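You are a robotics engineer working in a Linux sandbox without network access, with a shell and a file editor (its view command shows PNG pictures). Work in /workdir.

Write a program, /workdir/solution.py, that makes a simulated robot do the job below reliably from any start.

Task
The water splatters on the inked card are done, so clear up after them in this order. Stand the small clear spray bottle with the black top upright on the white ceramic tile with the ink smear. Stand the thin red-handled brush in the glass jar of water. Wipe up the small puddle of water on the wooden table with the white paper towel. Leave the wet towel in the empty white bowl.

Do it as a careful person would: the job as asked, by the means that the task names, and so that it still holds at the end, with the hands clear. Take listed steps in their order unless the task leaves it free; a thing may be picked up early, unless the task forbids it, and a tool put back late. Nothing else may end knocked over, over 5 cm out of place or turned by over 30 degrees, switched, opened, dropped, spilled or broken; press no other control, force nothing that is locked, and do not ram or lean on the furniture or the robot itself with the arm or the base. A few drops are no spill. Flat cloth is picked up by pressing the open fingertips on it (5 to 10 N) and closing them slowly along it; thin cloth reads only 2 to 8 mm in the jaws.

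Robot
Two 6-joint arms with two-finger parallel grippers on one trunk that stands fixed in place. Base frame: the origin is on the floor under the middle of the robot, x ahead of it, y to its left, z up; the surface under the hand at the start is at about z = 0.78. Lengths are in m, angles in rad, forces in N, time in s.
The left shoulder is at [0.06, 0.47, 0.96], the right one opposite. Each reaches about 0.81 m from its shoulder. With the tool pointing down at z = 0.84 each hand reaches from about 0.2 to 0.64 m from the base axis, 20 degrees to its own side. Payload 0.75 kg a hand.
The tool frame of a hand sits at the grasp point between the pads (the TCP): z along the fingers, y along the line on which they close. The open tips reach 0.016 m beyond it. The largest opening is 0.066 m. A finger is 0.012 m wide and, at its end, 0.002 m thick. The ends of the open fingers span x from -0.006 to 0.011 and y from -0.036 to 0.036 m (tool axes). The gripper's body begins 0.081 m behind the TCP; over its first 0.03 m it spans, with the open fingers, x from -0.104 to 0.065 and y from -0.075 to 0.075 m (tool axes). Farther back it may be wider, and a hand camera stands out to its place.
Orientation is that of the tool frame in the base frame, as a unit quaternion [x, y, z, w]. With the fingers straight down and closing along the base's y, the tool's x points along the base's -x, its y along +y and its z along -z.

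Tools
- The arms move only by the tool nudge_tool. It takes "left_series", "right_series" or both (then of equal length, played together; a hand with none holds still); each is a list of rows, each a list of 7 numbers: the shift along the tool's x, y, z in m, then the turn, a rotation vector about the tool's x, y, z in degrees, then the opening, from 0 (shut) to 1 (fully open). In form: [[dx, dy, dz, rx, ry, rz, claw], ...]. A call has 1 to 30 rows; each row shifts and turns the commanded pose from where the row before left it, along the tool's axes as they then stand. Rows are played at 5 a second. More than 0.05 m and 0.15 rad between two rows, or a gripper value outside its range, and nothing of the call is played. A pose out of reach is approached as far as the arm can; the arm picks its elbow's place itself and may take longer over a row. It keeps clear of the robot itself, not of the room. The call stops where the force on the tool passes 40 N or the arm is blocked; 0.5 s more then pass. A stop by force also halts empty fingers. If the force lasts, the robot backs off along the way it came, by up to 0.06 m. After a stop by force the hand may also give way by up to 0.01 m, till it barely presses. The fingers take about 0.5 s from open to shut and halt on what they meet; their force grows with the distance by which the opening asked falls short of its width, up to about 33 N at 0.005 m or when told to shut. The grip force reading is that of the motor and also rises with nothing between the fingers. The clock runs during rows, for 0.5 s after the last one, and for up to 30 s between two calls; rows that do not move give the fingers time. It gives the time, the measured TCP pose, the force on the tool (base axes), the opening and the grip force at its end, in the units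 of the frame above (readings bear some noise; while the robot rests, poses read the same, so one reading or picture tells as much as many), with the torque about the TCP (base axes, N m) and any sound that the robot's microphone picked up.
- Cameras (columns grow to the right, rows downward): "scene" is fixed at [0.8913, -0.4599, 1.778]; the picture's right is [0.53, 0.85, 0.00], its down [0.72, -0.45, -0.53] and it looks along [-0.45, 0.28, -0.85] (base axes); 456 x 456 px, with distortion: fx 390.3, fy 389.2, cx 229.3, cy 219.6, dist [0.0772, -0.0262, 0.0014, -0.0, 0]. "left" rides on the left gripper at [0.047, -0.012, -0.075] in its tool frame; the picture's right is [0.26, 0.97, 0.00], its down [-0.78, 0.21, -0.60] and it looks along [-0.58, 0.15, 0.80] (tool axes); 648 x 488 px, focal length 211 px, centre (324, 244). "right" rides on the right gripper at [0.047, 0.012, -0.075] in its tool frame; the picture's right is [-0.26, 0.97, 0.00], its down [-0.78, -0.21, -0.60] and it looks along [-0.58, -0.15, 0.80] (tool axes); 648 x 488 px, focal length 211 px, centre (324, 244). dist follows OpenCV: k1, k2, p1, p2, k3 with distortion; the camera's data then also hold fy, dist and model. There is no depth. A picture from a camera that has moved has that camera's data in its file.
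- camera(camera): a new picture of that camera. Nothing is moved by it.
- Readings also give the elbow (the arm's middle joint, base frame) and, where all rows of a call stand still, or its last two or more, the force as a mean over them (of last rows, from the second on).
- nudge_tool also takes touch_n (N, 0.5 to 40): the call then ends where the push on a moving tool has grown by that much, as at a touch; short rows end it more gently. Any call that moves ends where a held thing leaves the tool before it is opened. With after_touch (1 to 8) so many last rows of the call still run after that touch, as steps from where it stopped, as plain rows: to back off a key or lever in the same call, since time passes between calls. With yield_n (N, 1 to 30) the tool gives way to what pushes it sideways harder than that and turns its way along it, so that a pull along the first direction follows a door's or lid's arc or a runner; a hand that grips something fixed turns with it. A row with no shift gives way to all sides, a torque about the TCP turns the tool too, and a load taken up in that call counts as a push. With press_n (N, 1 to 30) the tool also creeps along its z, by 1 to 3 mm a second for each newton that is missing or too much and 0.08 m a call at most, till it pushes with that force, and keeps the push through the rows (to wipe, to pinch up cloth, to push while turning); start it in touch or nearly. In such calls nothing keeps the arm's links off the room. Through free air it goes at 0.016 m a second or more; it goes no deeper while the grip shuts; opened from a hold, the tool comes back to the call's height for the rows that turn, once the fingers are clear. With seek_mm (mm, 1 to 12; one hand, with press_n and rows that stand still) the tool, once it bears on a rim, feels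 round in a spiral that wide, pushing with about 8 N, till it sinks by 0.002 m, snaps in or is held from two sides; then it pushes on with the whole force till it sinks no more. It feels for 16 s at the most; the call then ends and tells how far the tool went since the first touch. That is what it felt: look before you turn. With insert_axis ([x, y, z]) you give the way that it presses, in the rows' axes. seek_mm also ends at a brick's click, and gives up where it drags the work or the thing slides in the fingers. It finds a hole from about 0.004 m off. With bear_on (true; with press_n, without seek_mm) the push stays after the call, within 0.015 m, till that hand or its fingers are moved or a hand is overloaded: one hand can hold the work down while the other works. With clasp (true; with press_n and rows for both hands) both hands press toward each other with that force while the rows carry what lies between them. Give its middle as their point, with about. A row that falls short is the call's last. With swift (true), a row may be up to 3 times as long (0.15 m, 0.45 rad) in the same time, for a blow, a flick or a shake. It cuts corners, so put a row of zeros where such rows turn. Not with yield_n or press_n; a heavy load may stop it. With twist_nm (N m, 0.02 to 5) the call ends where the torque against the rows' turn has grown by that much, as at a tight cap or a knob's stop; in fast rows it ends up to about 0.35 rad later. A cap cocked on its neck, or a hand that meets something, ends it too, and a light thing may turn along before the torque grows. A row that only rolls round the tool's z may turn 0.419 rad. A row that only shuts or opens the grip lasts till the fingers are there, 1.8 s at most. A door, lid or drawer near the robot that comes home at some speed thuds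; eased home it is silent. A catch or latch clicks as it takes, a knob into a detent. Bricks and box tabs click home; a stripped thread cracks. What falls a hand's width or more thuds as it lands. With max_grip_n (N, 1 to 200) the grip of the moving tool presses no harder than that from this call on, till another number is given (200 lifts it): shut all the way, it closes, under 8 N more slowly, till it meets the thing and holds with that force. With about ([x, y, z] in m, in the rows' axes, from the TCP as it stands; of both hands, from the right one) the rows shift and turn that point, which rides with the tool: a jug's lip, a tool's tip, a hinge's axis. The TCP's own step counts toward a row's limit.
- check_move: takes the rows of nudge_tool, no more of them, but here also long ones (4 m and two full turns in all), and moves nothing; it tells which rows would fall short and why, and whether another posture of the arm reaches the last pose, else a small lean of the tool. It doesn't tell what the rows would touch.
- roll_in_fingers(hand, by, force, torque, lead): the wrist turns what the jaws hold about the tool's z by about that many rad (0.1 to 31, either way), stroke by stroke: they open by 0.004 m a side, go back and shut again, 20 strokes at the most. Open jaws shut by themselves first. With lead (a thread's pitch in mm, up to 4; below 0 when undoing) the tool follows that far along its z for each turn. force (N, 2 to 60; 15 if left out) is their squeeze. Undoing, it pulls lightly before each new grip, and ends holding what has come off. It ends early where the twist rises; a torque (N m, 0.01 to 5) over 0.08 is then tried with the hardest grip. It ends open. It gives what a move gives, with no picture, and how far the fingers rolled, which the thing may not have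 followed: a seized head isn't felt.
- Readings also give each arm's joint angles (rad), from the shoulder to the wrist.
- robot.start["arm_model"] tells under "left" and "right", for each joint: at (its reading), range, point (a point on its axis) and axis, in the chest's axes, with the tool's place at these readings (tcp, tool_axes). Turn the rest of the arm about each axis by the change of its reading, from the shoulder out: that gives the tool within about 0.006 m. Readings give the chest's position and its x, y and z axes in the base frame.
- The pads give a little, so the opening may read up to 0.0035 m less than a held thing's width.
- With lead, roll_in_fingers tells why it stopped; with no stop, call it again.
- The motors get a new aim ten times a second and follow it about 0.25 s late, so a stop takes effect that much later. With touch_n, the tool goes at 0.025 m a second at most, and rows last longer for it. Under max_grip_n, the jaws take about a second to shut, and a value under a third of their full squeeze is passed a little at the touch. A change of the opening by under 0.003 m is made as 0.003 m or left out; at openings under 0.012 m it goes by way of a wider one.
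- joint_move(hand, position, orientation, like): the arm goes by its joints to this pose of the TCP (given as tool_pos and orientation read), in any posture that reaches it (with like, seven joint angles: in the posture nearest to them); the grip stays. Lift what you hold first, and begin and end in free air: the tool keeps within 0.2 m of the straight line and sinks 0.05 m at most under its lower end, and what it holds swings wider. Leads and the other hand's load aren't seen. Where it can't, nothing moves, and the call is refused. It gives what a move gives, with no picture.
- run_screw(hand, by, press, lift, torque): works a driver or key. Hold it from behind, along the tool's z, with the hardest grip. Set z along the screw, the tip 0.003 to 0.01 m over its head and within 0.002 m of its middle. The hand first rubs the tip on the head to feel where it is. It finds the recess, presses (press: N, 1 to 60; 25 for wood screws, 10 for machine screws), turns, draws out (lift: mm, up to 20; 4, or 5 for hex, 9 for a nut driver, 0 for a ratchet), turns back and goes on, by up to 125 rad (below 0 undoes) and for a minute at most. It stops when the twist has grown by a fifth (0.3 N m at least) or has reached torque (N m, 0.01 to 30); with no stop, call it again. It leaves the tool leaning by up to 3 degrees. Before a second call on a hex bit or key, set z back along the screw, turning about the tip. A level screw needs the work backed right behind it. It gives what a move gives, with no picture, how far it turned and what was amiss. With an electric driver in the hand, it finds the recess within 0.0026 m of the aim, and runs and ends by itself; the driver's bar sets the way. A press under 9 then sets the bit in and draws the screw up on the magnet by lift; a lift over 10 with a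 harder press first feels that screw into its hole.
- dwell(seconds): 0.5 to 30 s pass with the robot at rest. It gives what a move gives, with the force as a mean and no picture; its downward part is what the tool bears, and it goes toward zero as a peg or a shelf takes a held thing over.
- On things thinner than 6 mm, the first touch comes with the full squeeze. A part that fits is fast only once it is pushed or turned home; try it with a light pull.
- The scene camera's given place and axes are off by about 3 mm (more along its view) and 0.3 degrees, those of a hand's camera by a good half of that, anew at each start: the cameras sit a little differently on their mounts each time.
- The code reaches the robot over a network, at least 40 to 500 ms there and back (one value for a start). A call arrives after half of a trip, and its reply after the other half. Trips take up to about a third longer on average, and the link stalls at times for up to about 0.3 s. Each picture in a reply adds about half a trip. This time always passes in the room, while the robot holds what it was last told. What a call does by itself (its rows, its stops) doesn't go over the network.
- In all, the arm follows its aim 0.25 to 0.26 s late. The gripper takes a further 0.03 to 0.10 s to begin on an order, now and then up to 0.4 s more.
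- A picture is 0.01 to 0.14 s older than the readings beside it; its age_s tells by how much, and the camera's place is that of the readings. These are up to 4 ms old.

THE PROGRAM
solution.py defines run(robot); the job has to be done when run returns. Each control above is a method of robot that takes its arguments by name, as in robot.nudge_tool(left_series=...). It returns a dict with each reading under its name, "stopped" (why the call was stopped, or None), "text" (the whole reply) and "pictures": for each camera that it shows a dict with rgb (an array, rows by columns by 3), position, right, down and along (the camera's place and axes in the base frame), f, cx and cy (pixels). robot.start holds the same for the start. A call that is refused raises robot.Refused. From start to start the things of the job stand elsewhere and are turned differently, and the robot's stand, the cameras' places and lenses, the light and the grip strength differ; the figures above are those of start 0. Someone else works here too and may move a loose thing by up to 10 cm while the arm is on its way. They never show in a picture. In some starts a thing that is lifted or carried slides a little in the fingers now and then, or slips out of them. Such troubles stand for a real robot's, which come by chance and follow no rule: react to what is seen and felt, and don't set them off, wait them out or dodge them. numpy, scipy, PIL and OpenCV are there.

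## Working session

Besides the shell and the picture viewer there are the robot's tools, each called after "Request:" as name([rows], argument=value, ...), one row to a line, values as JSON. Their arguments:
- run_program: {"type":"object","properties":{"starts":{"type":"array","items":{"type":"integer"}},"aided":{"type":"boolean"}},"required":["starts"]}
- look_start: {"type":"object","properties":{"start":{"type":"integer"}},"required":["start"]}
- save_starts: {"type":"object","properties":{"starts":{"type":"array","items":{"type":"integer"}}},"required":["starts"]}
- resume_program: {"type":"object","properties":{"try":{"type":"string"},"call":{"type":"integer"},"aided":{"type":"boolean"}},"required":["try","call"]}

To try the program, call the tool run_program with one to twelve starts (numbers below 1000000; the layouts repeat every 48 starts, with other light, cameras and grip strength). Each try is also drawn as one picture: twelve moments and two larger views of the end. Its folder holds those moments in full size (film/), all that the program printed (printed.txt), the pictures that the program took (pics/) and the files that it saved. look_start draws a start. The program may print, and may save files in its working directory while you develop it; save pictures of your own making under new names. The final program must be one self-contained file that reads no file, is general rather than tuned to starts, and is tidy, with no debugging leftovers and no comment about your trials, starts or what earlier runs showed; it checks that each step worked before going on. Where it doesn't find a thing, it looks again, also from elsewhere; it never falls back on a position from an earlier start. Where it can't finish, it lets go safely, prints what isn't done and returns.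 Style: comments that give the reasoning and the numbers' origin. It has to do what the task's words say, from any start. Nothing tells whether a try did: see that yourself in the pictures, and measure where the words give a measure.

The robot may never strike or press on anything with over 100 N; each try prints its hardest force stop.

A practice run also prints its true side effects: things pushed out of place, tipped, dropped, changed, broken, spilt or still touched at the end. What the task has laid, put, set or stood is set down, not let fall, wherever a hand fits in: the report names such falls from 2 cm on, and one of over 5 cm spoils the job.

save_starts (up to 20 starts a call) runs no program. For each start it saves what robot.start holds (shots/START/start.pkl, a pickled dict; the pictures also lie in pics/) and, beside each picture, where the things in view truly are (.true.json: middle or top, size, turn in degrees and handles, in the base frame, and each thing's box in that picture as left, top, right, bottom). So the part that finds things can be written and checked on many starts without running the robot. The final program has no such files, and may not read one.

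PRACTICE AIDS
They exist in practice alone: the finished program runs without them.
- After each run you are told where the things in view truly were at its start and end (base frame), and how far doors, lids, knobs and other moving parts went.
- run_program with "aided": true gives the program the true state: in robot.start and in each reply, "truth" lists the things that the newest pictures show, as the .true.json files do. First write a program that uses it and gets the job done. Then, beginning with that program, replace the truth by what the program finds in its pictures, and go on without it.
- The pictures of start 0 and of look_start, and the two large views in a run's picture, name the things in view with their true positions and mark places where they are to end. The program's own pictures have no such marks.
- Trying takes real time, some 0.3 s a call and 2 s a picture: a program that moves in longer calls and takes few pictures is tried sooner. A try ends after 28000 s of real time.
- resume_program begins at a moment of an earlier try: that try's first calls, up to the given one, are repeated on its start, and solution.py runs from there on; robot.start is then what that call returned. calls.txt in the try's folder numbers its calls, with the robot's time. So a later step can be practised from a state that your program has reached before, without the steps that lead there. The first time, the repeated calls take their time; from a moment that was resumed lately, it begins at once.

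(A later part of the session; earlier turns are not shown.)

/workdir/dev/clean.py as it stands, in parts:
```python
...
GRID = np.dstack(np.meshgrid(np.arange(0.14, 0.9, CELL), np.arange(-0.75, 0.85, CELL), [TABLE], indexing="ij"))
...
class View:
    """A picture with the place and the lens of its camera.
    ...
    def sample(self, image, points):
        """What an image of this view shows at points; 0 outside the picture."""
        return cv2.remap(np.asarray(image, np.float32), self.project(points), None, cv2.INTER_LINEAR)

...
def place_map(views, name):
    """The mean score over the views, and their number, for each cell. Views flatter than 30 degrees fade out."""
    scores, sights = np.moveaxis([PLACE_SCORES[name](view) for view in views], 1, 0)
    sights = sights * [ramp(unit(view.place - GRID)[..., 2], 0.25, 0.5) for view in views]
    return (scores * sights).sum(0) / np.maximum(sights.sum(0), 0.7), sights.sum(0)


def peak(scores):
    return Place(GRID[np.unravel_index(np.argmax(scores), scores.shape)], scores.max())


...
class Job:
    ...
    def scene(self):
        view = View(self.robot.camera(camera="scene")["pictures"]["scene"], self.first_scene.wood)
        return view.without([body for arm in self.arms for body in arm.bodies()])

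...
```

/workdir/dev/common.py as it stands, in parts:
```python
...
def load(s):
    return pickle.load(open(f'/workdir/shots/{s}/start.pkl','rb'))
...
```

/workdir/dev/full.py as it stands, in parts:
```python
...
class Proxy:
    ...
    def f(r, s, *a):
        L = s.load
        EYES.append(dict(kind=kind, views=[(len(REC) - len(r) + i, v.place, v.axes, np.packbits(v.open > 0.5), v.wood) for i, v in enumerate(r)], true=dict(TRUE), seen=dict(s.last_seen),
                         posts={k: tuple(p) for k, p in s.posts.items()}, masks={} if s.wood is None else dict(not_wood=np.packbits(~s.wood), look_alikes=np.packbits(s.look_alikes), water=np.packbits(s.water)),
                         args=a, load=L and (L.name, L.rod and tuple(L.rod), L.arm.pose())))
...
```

Request:
run_program(starts=[676,682,688,694,700,706,712,718,724,730,772,778])

```text
start 676: the program ran to its end; ended at 398 s after 197 calls; force stops 0; side effects: none; picture: runs/033_start676/film.png
truly, at the start (base frame, m): mister bottle middle [0.42, 0.0, 0.831], turned -90.0 degrees; palette tile middle [0.671, -0.101, 0.783], turned 149.0 degrees; round brush middle [0.221, -0.312, 0.784], turned -92.0 degrees; water jar middle [0.476, -0.149, 0.823], turned 116.0 degrees; paper towel middle [0.62, 0.096, 0.784], its own corners [[0.525, 0.174, 0.785], [0.512, 0.037, 0.784], [0.716, 0.018, 0.785], [0.729, 0.155, 0.787]], 100% lying open; water dish middle [0.355, 0.509, 0.803], turned 66.0 degrees; spray button middle [0.42, 0.0, 0.904], slid to -0.0 (shut 0.0, open 0.006); spray top middle [0.42, 0.0, 0.843], turned -90.0 degrees
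truly, at the end (base frame, m): mister bottle middle [0.66, -0.091, 0.838], turned -87.0 degrees; palette tile middle [0.671, -0.101, 0.783], turned 149.0 degrees; round brush middle [0.494, -0.144, 0.859], turned -168.0 degrees; water jar middle [0.476, -0.149, 0.823], turned 116.0 degrees; paper towel middle [0.341, 0.499, 0.797], its own corners [[0.373, 0.54, 0.793], [0.287, 0.486, 0.823], [0.335, 0.451, 0.787], [0.38, 0.494, 0.821]], 30% lying open; water dish middle [0.355, 0.509, 0.803], turned 66.0 degrees
truly, parts that move: spray button slides from 0 (shut) to 6 (open) mm: -0 at the start, -0 to -0 on the way, -0 at the end; heat tool switch slides from 0 (shut) to 12 (open) mm: 0 at the start, 0 to 0 on the way, 0 at the end; embossing press lever turns from -18 (shut) to 0 (open) degrees: -18 at the start, -18 to -18 on the way, -18 at the end

start 682: the program ran to its end; ended at 416 s after 217 calls; force stops 0; side effects: none; picture: runs/033_start682/film.png
truly, at the start (base frame, m): mister bottle middle [0.42, 0.0, 0.831], turned -90.0 degrees; palette tile middle [0.655, -0.088, 0.783], turned 97.0 degrees; round brush middle [0.215, -0.172, 0.784], turned -91.0 degrees; water jar middle [0.387, -0.106, 0.823], turned -97.0 degrees; paper towel middle [0.62, 0.096, 0.784], its own corners [[0.525, 0.174, 0.785], [0.512, 0.037, 0.784], [0.716, 0.018, 0.785], [0.729, 0.155, 0.787]], 100% lying open; water dish middle [0.361, 0.373, 0.803], turned 28.0 degrees; spray button middle [0.42, 0.0, 0.904], slid to -0.0 (shut 0.0, open 0.006); spray top middle [0.42, 0.0, 0.843], turned -90.0 degrees; card offcut middle [0.566, 0.437, 0.783], its own corners [[0.578, 0.481, 0.783], [0.522, 0.425, 0.783], [0.554, 0.393, 0.783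], [0.61, 0.45, 0.783]], 100% lying open
truly, at the end (base frame, m): mister bottle middle [0.646, -0.076, 0.838], turned -50.0 degrees; palette tile middle [0.655, -0.088, 0.783], turned 97.0 degrees; round brush middle [0.405, -0.109, 0.859], turned -180.0 degrees; water jar middle [0.387, -0.106, 0.823], turned -97.0 degrees; paper towel middle [0.35, 0.374, 0.796], its own corners [[0.385, 0.42, 0.785], [0.321, 0.381, 0.786], [0.324, 0.325, 0.806], [0.4, 0.383, 0.812]], 27% lying open; water dish middle [0.361, 0.373, 0.803], turned 28.0 degrees
truly, parts that move: spray button slides from 0 (shut) to 6 (open) mm: -0 at the start, -0 to -0 on the way, -0 at the end; heat tool switch slides from 0 (shut) to 12 (open) mm: 0 at the start, 0 to 0 on the way, 0 at the end; embossing press lever turns from -18 (shut) to 0 (open) degrees: -18 at the start, -18 to -18 on the way, -18 at the end
Trouble: stopped in row 2 (left hand): the held thing left the tool; the commanded pose is now the measured one

start 688: the program ran to its end; ended at 393 s after 171 calls; force stops 0; side effects: none; picture: runs/033_start688/film.png
truly, at the start (base frame, m): mister bottle middle [0.42, -0.05, 0.831], turned -90.0 degrees; palette tile middle [0.631, -0.147, 0.783], turned 153.0 degrees; round brush middle [0.27, -0.269, 0.784], turned -42.0 degrees; water jar middle [0.457, -0.226, 0.823], turned 8.0 degrees; paper towel middle [0.62, 0.046, 0.784], its own corners [[0.525, 0.124, 0.785], [0.512, -0.013, 0.784], [0.716, -0.032, 0.785], [0.729, 0.105, 0.787]], 100% lying open; water dish middle [0.324, 0.332, 0.803], turned 173.0 degrees; spray button middle [0.42, -0.05, 0.904], slid to -0.0 (shut 0.0, open 0.006); spray top middle [0.42, -0.05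, 0.843], turned -90.0 degrees; heat tool switch middle [0.65, -0.28, 0.834], slid to 0.0 (shut 0.0, open 0.012); heat tool middle [0.687, -0.28, 0.805], turned -90.0 degrees
truly, at the end (base frame, m): mister bottle middle [0.626, -0.141, 0.838], turned -97.0 degrees; palette tile middle [0.631, -0.147, 0.783], turned 153.0 degrees; round brush middle [0.473, -0.236, 0.859], turned 150.0 degrees; water jar middle [0.457, -0.226, 0.823], turned 8.0 degrees; paper towel middle [0.321, 0.328, 0.797], its own corners [[0.253, 0.301, 0.833], [0.336, 0.281, 0.785], [0.385, 0.365, 0.816], [0.286, 0.35, 0.791]], 29% lying open; water dish middle [0.324, 0.332, 0.803], turned 173.0 degrees
truly, parts that move: spray button slides from 0 (shut) to 6 (open) mm: -0 at the start, -0 to -0 on the way, -0 at the end; heat tool switch slides from 0 (shut) to 12 (open) mm: 0 at the start, 0 to 0 on the way, 0 at the end; embossing press lever turns from -18 (shut) to 0 (open) degrees: -18 at the start, -18 to -18 on the way, -18 at the end

start 694: the program ran to its end; ended at 379 s after 168 calls; force stops 0; side effects: none; picture: runs/033_start694/film.png
truly, at the start (base frame, m): mister bottle middle [0.42, -0.05, 0.831], turned -90.0 degrees; palette tile middle [0.711, -0.159, 0.783], turned 99.0 degrees; round brush middle [0.346, -0.432, 0.784], turned 122.0 degrees; water jar middle [0.411, -0.194, 0.823], turned -166.0 degrees; paper towel middle [0.62, 0.046, 0.784], its own corners [[0.525, 0.124, 0.785], [0.512, -0.013, 0.784], [0.716, -0.033, 0.785], [0.729, 0.104, 0.787]], 100% lying open; water dish middle [0.313, 0.341, 0.803], turned -140.0 degrees; spray button middle [0.42, -0.05, 0.904], slid to -0.0 (shut 0.0, open 0.006);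 spray top middle [0.42, -0.05, 0.843], turned -90.0 degrees; heat tool switch middle [0.65, -0.28, 0.834], slid to 0.0 (shut 0.0, open 0.012); heat tool middle [0.687, -0.28, 0.805], turned -90.0 degrees
truly, at the end (base frame, m): mister bottle middle [0.711, -0.148, 0.838], turned -89.0 degrees; palette tile middle [0.711, -0.159, 0.783], turned 99.0 degrees; round brush middle [0.43, -0.196, 0.859], turned 178.0 degrees; water jar middle [0.411, -0.194, 0.823], turned -166.0 degrees; paper towel middle [0.316, 0.351, 0.8], its own corners [[0.262, 0.311, 0.785], [0.332, 0.339, 0.794], [0.367, 0.38, 0.803], [0.273, 0.397, 0.815]], 26% lying open; water dish middle [0.313, 0.341, 0.803], turned -140.0 degrees
truly, parts that move: spray button slides from 0 (shut) to 6 (open) mm: -0 at the start, -0 to -0 on the way, -0 at the end; heat tool switch slides from 0 (shut) to 12 (open) mm: 0 at the start, 0 to 0 on the way, 0 at the end; embossing press lever turns from -18 (shut) to 0 (open) degrees: -18 at the start, -18 to -18 on the way, -18 at the end

start 700: the program ran to its end; ended at 428 s after 166 calls; force stops 0; side effects: none; picture: runs/033_start700/film.png
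truly, at the start (base frame, m): mister bottle middle [0.42, 0.0, 0.831], turned -90.0 degrees; palette tile middle [0.735, -0.102, 0.783], turned -13.0 degrees; round brush middle [0.37, -0.372, 0.784], turned 52.0 degrees; water jar middle [0.406, -0.235, 0.823], turned -149.0 degrees; paper towel middle [0.62, 0.096, 0.784], its own corners [[0.525, 0.174, 0.785], [0.512, 0.037, 0.784], [0.716, 0.018, 0.785], [0.729, 0.155, 0.787]], 100% lying open; water dish middle [0.355, 0.434, 0.803], turned 165.0 degrees; spray button middle [0.42, 0.0, 0.904], slid to -0.0 (shut 0.0, open 0.006); spray top middle [0.42, 0.0, 0.843], turned -90.0 degrees; heat tool switch middle [0.65, -0.23, 0.834], slid to 0.0 (shut 0.0, open 0.012); heat tool middle [0.687, -0.23, 0.805], turned -90.0 degrees
truly, at the end (base frame, m): mister bottle middle [0.717, -0.102, 0.838], turned -67.0 degrees; palette tile middle [0.735, -0.102, 0.783], turned -13.0 degrees; round brush middle [0.424, -0.242, 0.859], turned 166.0 degrees; water jar middle [0.406, -0.235, 0.823], turned -148.0 degrees; paper towel middle [0.353, 0.438, 0.797], its own corners [[0.306, 0.385, 0.814], [0.393, 0.425, 0.787], [0.391, 0.484, 0.811], [0.33, 0.457, 0.787]], 27% lying open; water dish middle [0.355, 0.434, 0.803], turned 165.0 degrees
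truly, parts that move: spray button slides from 0 (shut) to 6 (open) mm: -0 at the start, -0 to -0 on the way, -0 at the end; heat tool switch slides from 0 (shut) to 12 (open) mm: 0 at the start, 0 to 0 on the way, 0 at the end; embossing press lever turns from -18 (shut) to 0 (open) degrees: -18 at the start, -18 to -18 on the way, -18 at the end

start 706: the program ran to its end; ended at 422 s after 211 calls; force stops 0; side effects: none; picture: runs/033_start706/film.png
truly, at the start (base frame, m): mister bottle middle [0.42, -0.2, 0.831], turned -90.0 degrees; palette tile middle [0.65, -0.289, 0.783], turned -132.0 degrees; round brush middle [0.31, -0.406, 0.784], turned -128.0 degrees; water jar middle [0.426, -0.343, 0.823], turned 59.0 degrees; paper towel middle [0.62, -0.104, 0.784], its own corners [[0.525, -0.026, 0.785], [0.512, -0.163, 0.784], [0.716, -0.183, 0.785], [0.729, -0.046, 0.787]], 100% lying open; water dish middle [0.336, 0.265, 0.803], turned -45.0 degrees; spray button middle [0.42, -0.2, 0.904], slid to -0.0 (shut 0.0, open 0.006); spray top middle [0.42, -0.2, 0.843], turned -90.0 degrees; card offcut middle [0.566, 0.237, 0.783], its own corners [[0.578, 0.281, 0.783], [0.522, 0.225, 0.783], [0.554, 0.193, 0.783], [0.61, 0.25, 0.783]], 100% lying open
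truly, at the end (base frame, m): mister bottle middle [0.642, -0.286, 0.838], turned -98.0 degrees; palette tile middle [0.65, -0.289, 0.783], turned -132.0 degrees; round brush middle [0.444, -0.349, 0.859], turned 160.0 degrees; water jar middle [0.426, -0.343, 0.823], turned 59.0 degrees; paper towel middle [0.333, 0.239, 0.799], its own corners [[0.307, 0.259, 0.797], [0.353, 0.222, 0.795], [0.351, 0.254, 0.821], [0.332, 0.283, 0.797]], 21% lying open; water dish middle [0.336, 0.265, 0.803], turned -45.0 degrees
truly, parts that move: spray button slides from 0 (shut) to 6 (open) mm: -0 at the start, -0 to -0 on the way, -0 at the end; heat tool switch slides from 0 (shut) to 12 (open) mm: 0 at the start, 0 to 0 on the way, 0 at the end; embossing press lever turns from -18 (shut) to 0 (open) degrees: -18 at the start, -18 to -18 on the way, -18 at the end
Trouble: the brush is no longer where it was

start 712: the program ran to its end; ended at 376 s after 197 calls; force stops 0; side effects: none; picture: runs/033_start712/film.png
truly, at the start (base frame, m): mister bottle middle [0.42, 0.05, 0.831], turned -90.0 degrees; palette tile middle [0.618, -0.03, 0.783], turned -113.0 degrees; round brush middle [0.233, -0.133, 0.784], turned -73.0 degrees; water jar middle [0.437, -0.186, 0.823], turned -83.0 degrees; paper towel middle [0.62, 0.146, 0.784], its own corners [[0.525, 0.224, 0.785], [0.512, 0.087, 0.784], [0.716, 0.068, 0.785], [0.729, 0.205, 0.787]], 100% lying open; water dish middle [0.336, 0.57, 0.803], turned 125.0 degrees; spray button middle [0.42, 0.05, 0.904], slid to -0.0 (shut 0.0, open 0.006); spray top middle [0.42, 0.05, 0.843], turned -90.0 degrees; card offcut middle [0.566, 0.487, 0.783], its own corners [[0.578, 0.531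, 0.783], [0.522, 0.475, 0.783], [0.554, 0.443, 0.783], [0.61, 0.5, 0.783]], 100% lying open; heat tool switch middle [0.65, -0.18, 0.834], slid to 0.0 (shut 0.0, open 0.012)
truly, at the end (base frame, m): mister bottle middle [0.616, -0.03, 0.838], turned -120.0 degrees; palette tile middle [0.618, -0.03, 0.783], turned -113.0 degrees; round brush middle [0.443, -0.168, 0.859], turned -108.0 degrees; water jar middle [0.437, -0.186, 0.823], turned -83.0 degrees; paper towel middle [0.335, 0.556, 0.798], its own corners [[0.34, 0.632, 0.785], [0.304, 0.545, 0.841], [0.341, 0.483, 0.828], [0.377, 0.595, 0.796]], 30% lying open; water dish middle [0.336, 0.57, 0.803], turned 125.0 degrees
truly, parts that move: spray button slides from 0 (shut) to 6 (open) mm: -0 at the start, -0 to -0 on the way, -0 at the end; heat tool switch slides from 0 (shut) to 12 (open) mm: 0 at the start, 0 to 0 on the way, 0 at the end; embossing press lever turns from -18 (shut) to 0 (open) degrees: -18 at the start, -18 to -18 on the way, -18 at the end

start 718: the program ran to its end; ended at 426 s after 172 calls; force stops 0; side effects: none; picture: runs/033_start718/film.png
truly, at the start (base frame, m): mister bottle middle [0.42, 0.05, 0.831], turned -90.0 degrees; palette tile middle [0.613, -0.03, 0.783], turned 11.0 degrees; round brush middle [0.322, -0.161, 0.784], turned 123.0 degrees; water jar middle [0.447, -0.13, 0.823], turned -156.0 degrees; paper towel middle [0.62, 0.146, 0.784], its own corners [[0.525, 0.224, 0.785], [0.512, 0.087, 0.784], [0.716, 0.068, 0.785], [0.729, 0.205, 0.787]], 100% lying open; water dish middle [0.391, 0.451, 0.803], turned 168.0 degrees; spray button middle [0.42, 0.05, 0.904], slid to -0.0 (shut 0.0, open 0.006); spray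 top middle [0.42, 0.05, 0.843], turned -90.0 degrees; card offcut middle [0.566, 0.487, 0.783], its own corners [[0.578, 0.531, 0.783], [0.522, 0.475, 0.783], [0.554, 0.443, 0.783], [0.61, 0.5, 0.783]], 100% lying open; heat tool switch middle [0.65, -0.18, 0.834], slid to 0.0 (shut 0.0, open 0.012)
truly, at the end (base frame, m): mister bottle middle [0.609, -0.031, 0.838], turned -94.0 degrees; palette tile middle [0.613, -0.03, 0.783], turned 11.0 degrees; round brush middle [0.452, -0.112, 0.859], turned -117.0 degrees; water jar middle [0.447, -0.13, 0.823], turned -156.0 degrees; paper towel middle [0.383, 0.444, 0.798], its own corners [[0.426, 0.493, 0.785], [0.345, 0.453, 0.787], [0.353, 0.417, 0.793], [0.43, 0.425, 0.791]], 25% lying open; water dish middle [0.391, 0.451, 0.803], turned 168.0 degrees
truly, parts that move: spray button slides from 0 (shut) to 6 (open) mm: -0 at the start, -0 to -0 on the way, -0 at the end; heat tool switch slides from 0 (shut) to 12 (open) mm: 0 at the start, 0 to 0 on the way, 0 at the end; embossing press lever turns from -18 (shut) to 0 (open) degrees: -18 at the start, -18 to -18 on the way, -18 at the end

start 724: the program ran to its end; ended at 421 s after 209 calls; force stops 0; side effects: none; picture: runs/033_start724/film.png
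truly, at the start (base frame, m): mister bottle middle [0.42, 0.0, 0.831], turned -90.0 degrees; palette tile middle [0.671, -0.101, 0.783], turned 149.0 degrees; round brush middle [0.221, -0.312, 0.784], turned -92.0 degrees; water jar middle [0.476, -0.149, 0.823], turned 116.0 degrees; paper towel middle [0.62, 0.096, 0.784], its own corners [[0.525, 0.174, 0.785], [0.512, 0.037, 0.784], [0.716, 0.018, 0.785], [0.729, 0.155, 0.787]], 100% lying open; water dish middle [0.355, 0.509, 0.803], turned 66.0 degrees; spray button middle [0.42, 0.0, 0.904], slid to -0.0 (shut 0.0, open 0.006); spray top middle [0.42, 0.0, 0.843], turned -90.0 degrees; heat tool switch middle [0.65, -0.23, 0.834], slid to 0.0 (shut 0.0, open 0.012); heat tool middle [0.687, -0.23, 0.805], turned -90.0 degrees
truly, at the end (base frame, m): mister bottle middle [0.663, -0.094, 0.838], turned -87.0 degrees; palette tile middle [0.671, -0.101, 0.783], turned 149.0 degrees; round brush middle [0.493, -0.14, 0.859], turned -167.0 degrees; water jar middle [0.476, -0.149, 0.823], turned 116.0 degrees; paper towel middle [0.347, 0.499, 0.803], its own corners [[0.299, 0.459, 0.838], [0.397, 0.487, 0.785], [0.385, 0.544, 0.788], [0.307, 0.501, 0.785]], 21% lying open; water dish middle [0.355, 0.509, 0.803], turned 66.0 degrees
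truly, parts that move: spray button slides from 0 (shut) to 6 (open) mm: -0 at the start, -0 to -0 on the way, -0 at the end; heat tool switch slides from 0 (shut) to 12 (open) mm: 0 at the start, 0 to 0 on the way, 0 at the end; embossing press lever turns from -18 (shut) to 0 (open) degrees: -18 at the start, -18 to -18 on the way, -18 at the end
Trouble: the brush is no longer where it was

start 730: the program ran to its end; ended at 413 s after 197 calls; force stops 0; side effects: none; picture: runs/033_start730/film.png
truly, at the start (base frame, m): mister bottle middle [0.42, 0.0, 0.831], turned -90.0 degrees; palette tile middle [0.655, -0.088, 0.783], turned 97.0 degrees; round brush middle [0.215, -0.172, 0.784], turned -91.0 degrees; water jar middle [0.387, -0.106, 0.823], turned -97.0 degrees; paper towel middle [0.62, 0.096, 0.784], its own corners [[0.525, 0.174, 0.785], [0.512, 0.037, 0.784], [0.716, 0.017, 0.785], [0.729, 0.154, 0.787]], 100% lying open; water dish middle [0.361, 0.373, 0.803], turned 28.0 degrees; spray button middle [0.42, 0.0, 0.904], slid to -0.0 (shut 0.0, open 0.006); spray top middle [0.42, 0.0, 0.843], turned -90.0 degrees
truly, at the end (base frame, m): mister bottle middle [0.646, -0.084, 0.838], turned -22.0 degrees; palette tile middle [0.655, -0.088, 0.783], turned 97.0 degrees; round brush middle [0.404, -0.098, 0.859], turned -156.0 degrees; water jar middle [0.387, -0.106, 0.823], turned -97.0 degrees; paper towel middle [0.361, 0.369, 0.798], its own corners [[0.304, 0.331, 0.823], [0.395, 0.344, 0.785], [0.408, 0.425, 0.827], [0.31, 0.407, 0.786]], 31% lying open; water dish middle [0.361, 0.373, 0.803], turned 28.0 degrees
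truly, parts that move: spray button slides from 0 (shut) to 6 (open) mm: -0 at the start, -0 to -0 on the way, -0 at the end; heat tool switch slides from 0 (shut) to 12 (open) mm: 0 at the start, 0 to 0 on the way, 0 at the end; embossing press lever turns from -18 (shut) to 0 (open) degrees: -18 at the start, -18 to -18 on the way, -18 at the end

start 772: the program ran to its end; ended at 394 s after 206 calls; force stops 0; side effects: none; picture: runs/033_start772/film.png
truly, at the start (base frame, m): mister bottle middle [0.42, 0.0, 0.831], turned -90.0 degrees; palette tile middle [0.671, -0.101, 0.783], turned 149.0 degrees; round brush middle [0.221, -0.312, 0.784], turned -92.0 degrees; water jar middle [0.476, -0.149, 0.823], turned 116.0 degrees; paper towel middle [0.62, 0.096, 0.784], its own corners [[0.525, 0.174, 0.785], [0.512, 0.037, 0.784], [0.716, 0.018, 0.785], [0.729, 0.155, 0.787]], 100% lying open; water dish middle [0.355, 0.509, 0.803], turned 66.0 degrees; spray button middle [0.42, 0.0, 0.904], slid to -0.0 (shut 0.0, open 0.006); spray top middle [0.42, 0.0, 0.843], turned -90.0 degrees; heat tool switch middle [0.65, -0.23, 0.834], slid to 0.0 (shut 0.0, open 0.012); card offcut middle [0.566, 0.437, 0.783], its own corners [[0.578, 0.481, 0.783], [0.522, 0.425, 0.783], [0.554, 0.393, 0.783], [0.61, 0.45, 0.783]], 100% lying open; heat tool middle [0.687, -0.23, 0.805], turned -90.0 degrees
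truly, at the end (base frame, m): mister bottle middle [0.664, -0.094, 0.838], turned -86.0 degrees; palette tile middle [0.671, -0.101, 0.783], turned 149.0 degrees; round brush middle [0.494, -0.144, 0.859], turned -169.0 degrees; water jar middle [0.476, -0.149, 0.823], turned 116.0 degrees; paper towel middle [0.362, 0.515, 0.799], its own corners [[0.341, 0.447, 0.785], [0.41, 0.485, 0.788], [0.376, 0.594, 0.832], [0.338, 0.564, 0.785]], 31% lying open; water dish middle [0.355, 0.509, 0.803], turned 66.0 degrees
truly, parts that move: spray button slides from 0 (shut) to 6 (open) mm: -0 at the start, -0 to -0 on the way, -0 at the end; heat tool switch slides from 0 (shut) to 12 (open) mm: 0 at the start, 0 to 0 on the way, 0 at the end; embossing press lever turns from -18 (shut) to 0 (open) degrees: -18 at the start, -18 to -18 on the way, -18 at the end

start 778: the program ran to its end; ended at 418 s after 193 calls; force stops 0; side effects: none; picture: runs/033_start778/film.png
truly, at the start (base frame, m): mister bottle middle [0.42, 0.0, 0.831], turned -90.0 degrees; palette tile middle [0.655, -0.088, 0.783], turned 97.0 degrees; round brush middle [0.215, -0.172, 0.784], turned -91.0 degrees; water jar middle [0.387, -0.106, 0.823], turned -97.0 degrees; paper towel middle [0.62, 0.096, 0.784], its own corners [[0.525, 0.174, 0.785], [0.512, 0.037, 0.784], [0.716, 0.017, 0.785], [0.729, 0.154, 0.787]], 100% lying open; water dish middle [0.361, 0.373, 0.803], turned 28.0 degrees; spray button middle [0.42, 0.0, 0.904], slid to -0.0 (shut 0.0, open 0.006); spray top middle [0.42, 0.0, 0.843], turned -90.0 degrees; heat tool switch middle [0.65, -0.23, 0.834], slid to 0.0 (shut 0.0, open 0.012); heat tool middle [0.687, -0.23, 0.805],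 turned -90.0 degrees
truly, at the end (base frame, m): mister bottle middle [0.645, -0.083, 0.838], turned -26.0 degrees; palette tile middle [0.655, -0.088, 0.783], turned 97.0 degrees; round brush middle [0.406, -0.104, 0.859], turned -177.0 degrees; water jar middle [0.387, -0.106, 0.823], turned -97.0 degrees; paper towel middle [0.357, 0.376, 0.797], its own corners [[0.323, 0.319, 0.802], [0.392, 0.325, 0.792], [0.367, 0.441, 0.815], [0.331, 0.409, 0.786]], 34% lying open; water dish middle [0.361, 0.373, 0.803], turned 28.0 degrees
truly, parts that move: spray button slides from 0 (shut) to 6 (open) mm: -0 at the start, -0 to -0 on the way, -0 at the end; heat tool switch slides from 0 (shut) to 12 (open) mm: 0 at the start, 0 to 0 on the way, 0 at the end; embossing press lever turns from -18 (shut) to 0 (open) degrees: -18 at the start, -18 to -18 on the way, -18 at the end
```

```bash
cd /workdir/dev; cat > ends2.py <<'E'
# puddle spot before / after (scene camera, seen from above) and the last hand picture of the bowl
import sys,glob,cv2,json,numpy as np
import clean as S
def view(f,wood=None):
    j=json.load(open(f[:-4]+'.json')) if 'scene' not in f else json.load(open(f.rsplit('/',1)[0]+'/000_scene.json'))
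    j=dict(j); j['rgb']=cv2.imread(f)[...,::-1]; return S.View(j,wood)
ims=[]
for run in sys.argv[1:]:
  for d in sorted(glob.glob('/workdir/runs/%03d_start*'%int(run)),key=lambda d:int(d.split('start')[1])):
    fs=sorted(glob.glob(d+'/pics/*scene.png'))
    a=view(fs[0]); b=view(fs[-1],a.wood)
    area=(S.GRID[...,0]>0.3)&(S.GRID[...,0]<0.48)&(abs(S.GRID[...,1]-0.05)<0.25)
    c=S.peak(S.place_map([a],'puddle')[0]*area).centre
    g=np.dstack(np.meshgrid(np.linspace(-.1,.1,160)+c[0],np.linspace(-.1,.1,160)+c[1],[S.TABLE],indexing='ij'))
    p=[v.sample(v.rgb,g)[...,::-1] for v in (a,b)]
    p=[np.clip((x-np.median(x,(0,1)))*2.5+np.median(x,(0,1)),0,255).astype(np.uint8) for x in p]
    l=cv2.imread(sorted(glob.glob(d+'/pics/*left.png'))[-1])
    p.append(cv2.resize(l[0:200,195:395],(160,160)))
    im=np.hstack(p); cv2.putText(im,d.split('start')[1],(4,16),0,0.55,(255,0,0),2); ims.append(im)
while len(ims)%4: ims.append(ims[0]*0)
cv2.imwrite('a.png',np.vstack([np.hstack(ims[i:i+4]) for i in range(0,len(ims),4)]))
E
cat ../runs/033_start676/pics/000_scene.json | head -c 600; python ends2.py 30 33
```

```text
{"position": [0.9817, 0.4993, 1.761], "right": [-0.4931, 0.87, 0.0], "down": [0.6549, 0.3712, -0.6582], "along": [-0.5727, -0.3246, -0.7528], "f": 412.7, "cx": 229.3, "cy": 219.6, "fy": 411.6, "dist": [0.0772, -0.0262, 0.0014, -0.0, 0], "model": "radial", "age_s": 0.033}
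```

View /workdir/dev/a.png

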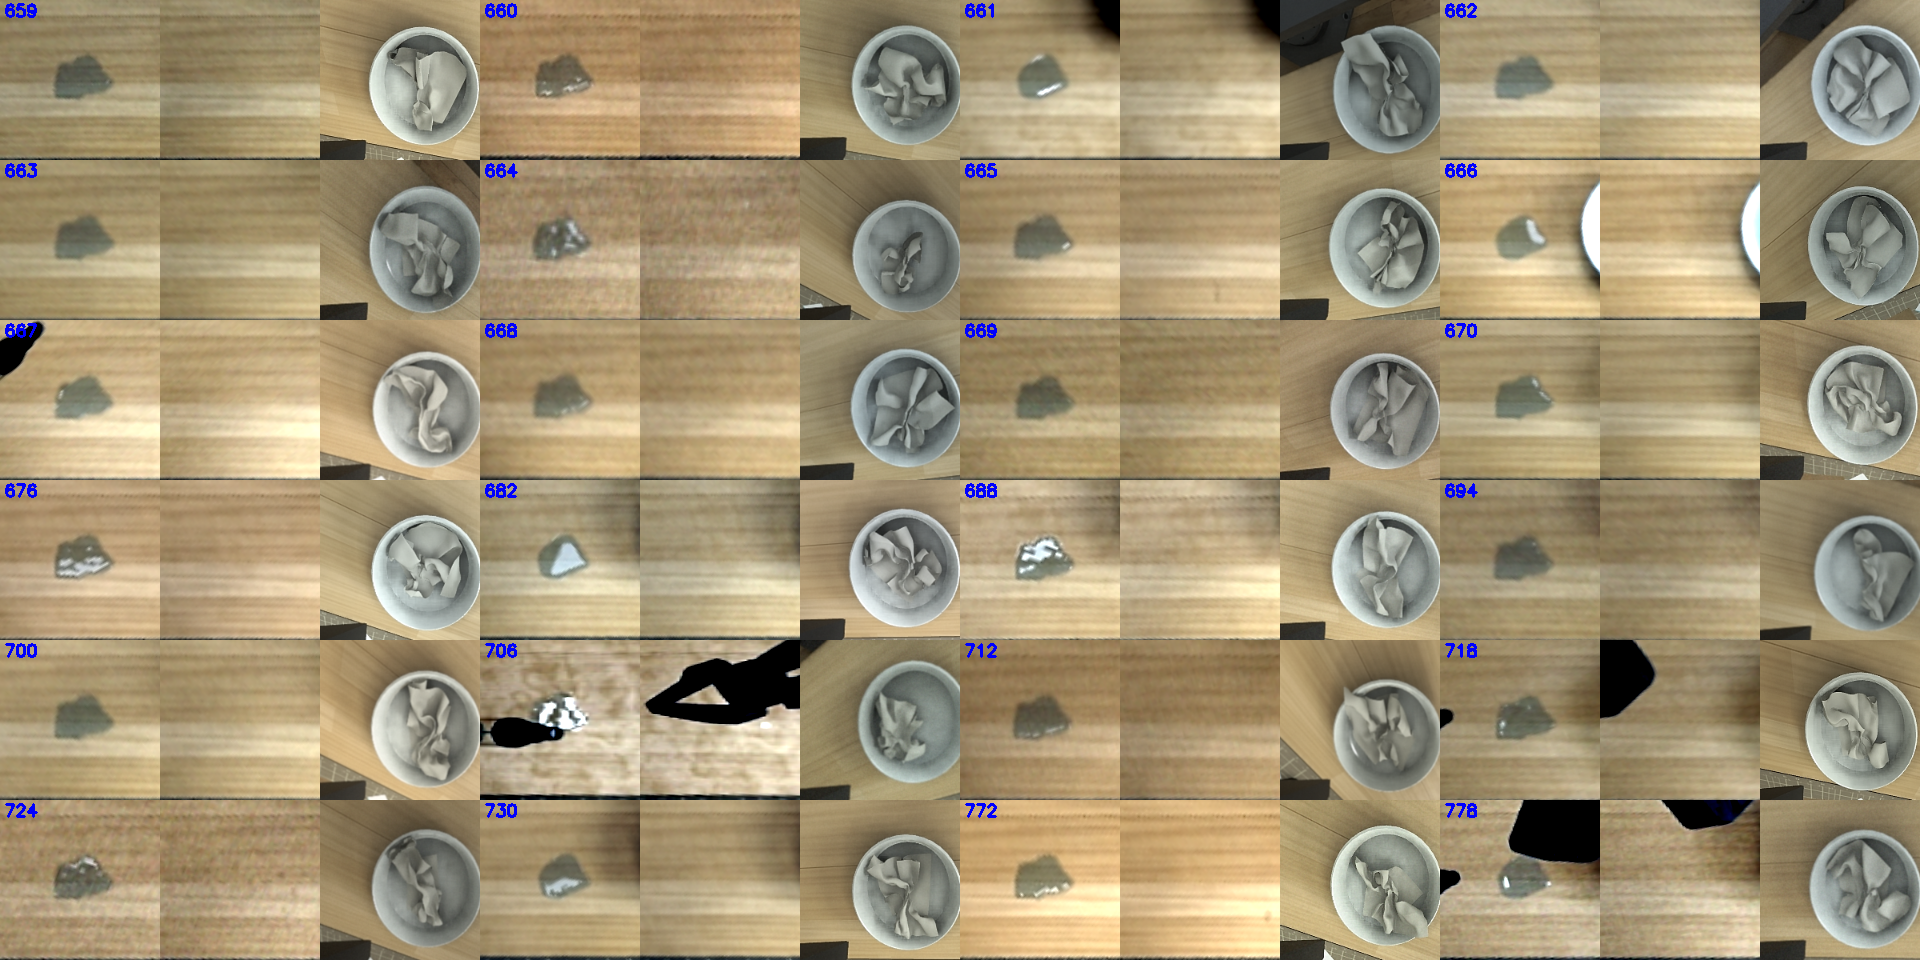

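```bash
cd /workdir/dev; ls ../runs/033_start706/pics | grep png | tail -32 | tr '\n' ' '; python - <<'E'
import cv2,glob,numpy as np
d='../runs/033_start706/'
f=sorted(glob.glob(d+'film/*.png')); a,b=cv2.imread(f[0]),cv2.imread(f[-1]); print(a.shape)
cv2.imwrite('a.png',cv2.resize(np.hstack([a,b]),None,fx=2,fy=2,interpolation=cv2.INTER_CUBIC))
E
```

```text
135_left.png 136_scene.png 138_right.png 139_left.png 140_scene.png 142_right.png 143_left.png 144_scene.png 152_right.png 153_scene.png 155_right.png 156_scene.png 158_right.png 159_scene.png 163_right.png 177_right.png 178_scene.png 183_left.png 210_right.png 211_scene.png 216_left.png 217_right.png 218_scene.png 220_left.png 221_right.png 222_scene.png 229_left.png 230_scene.png 233_right.png 234_scene.png 236_right.png 237_scene.png (400, 640, 3)
```

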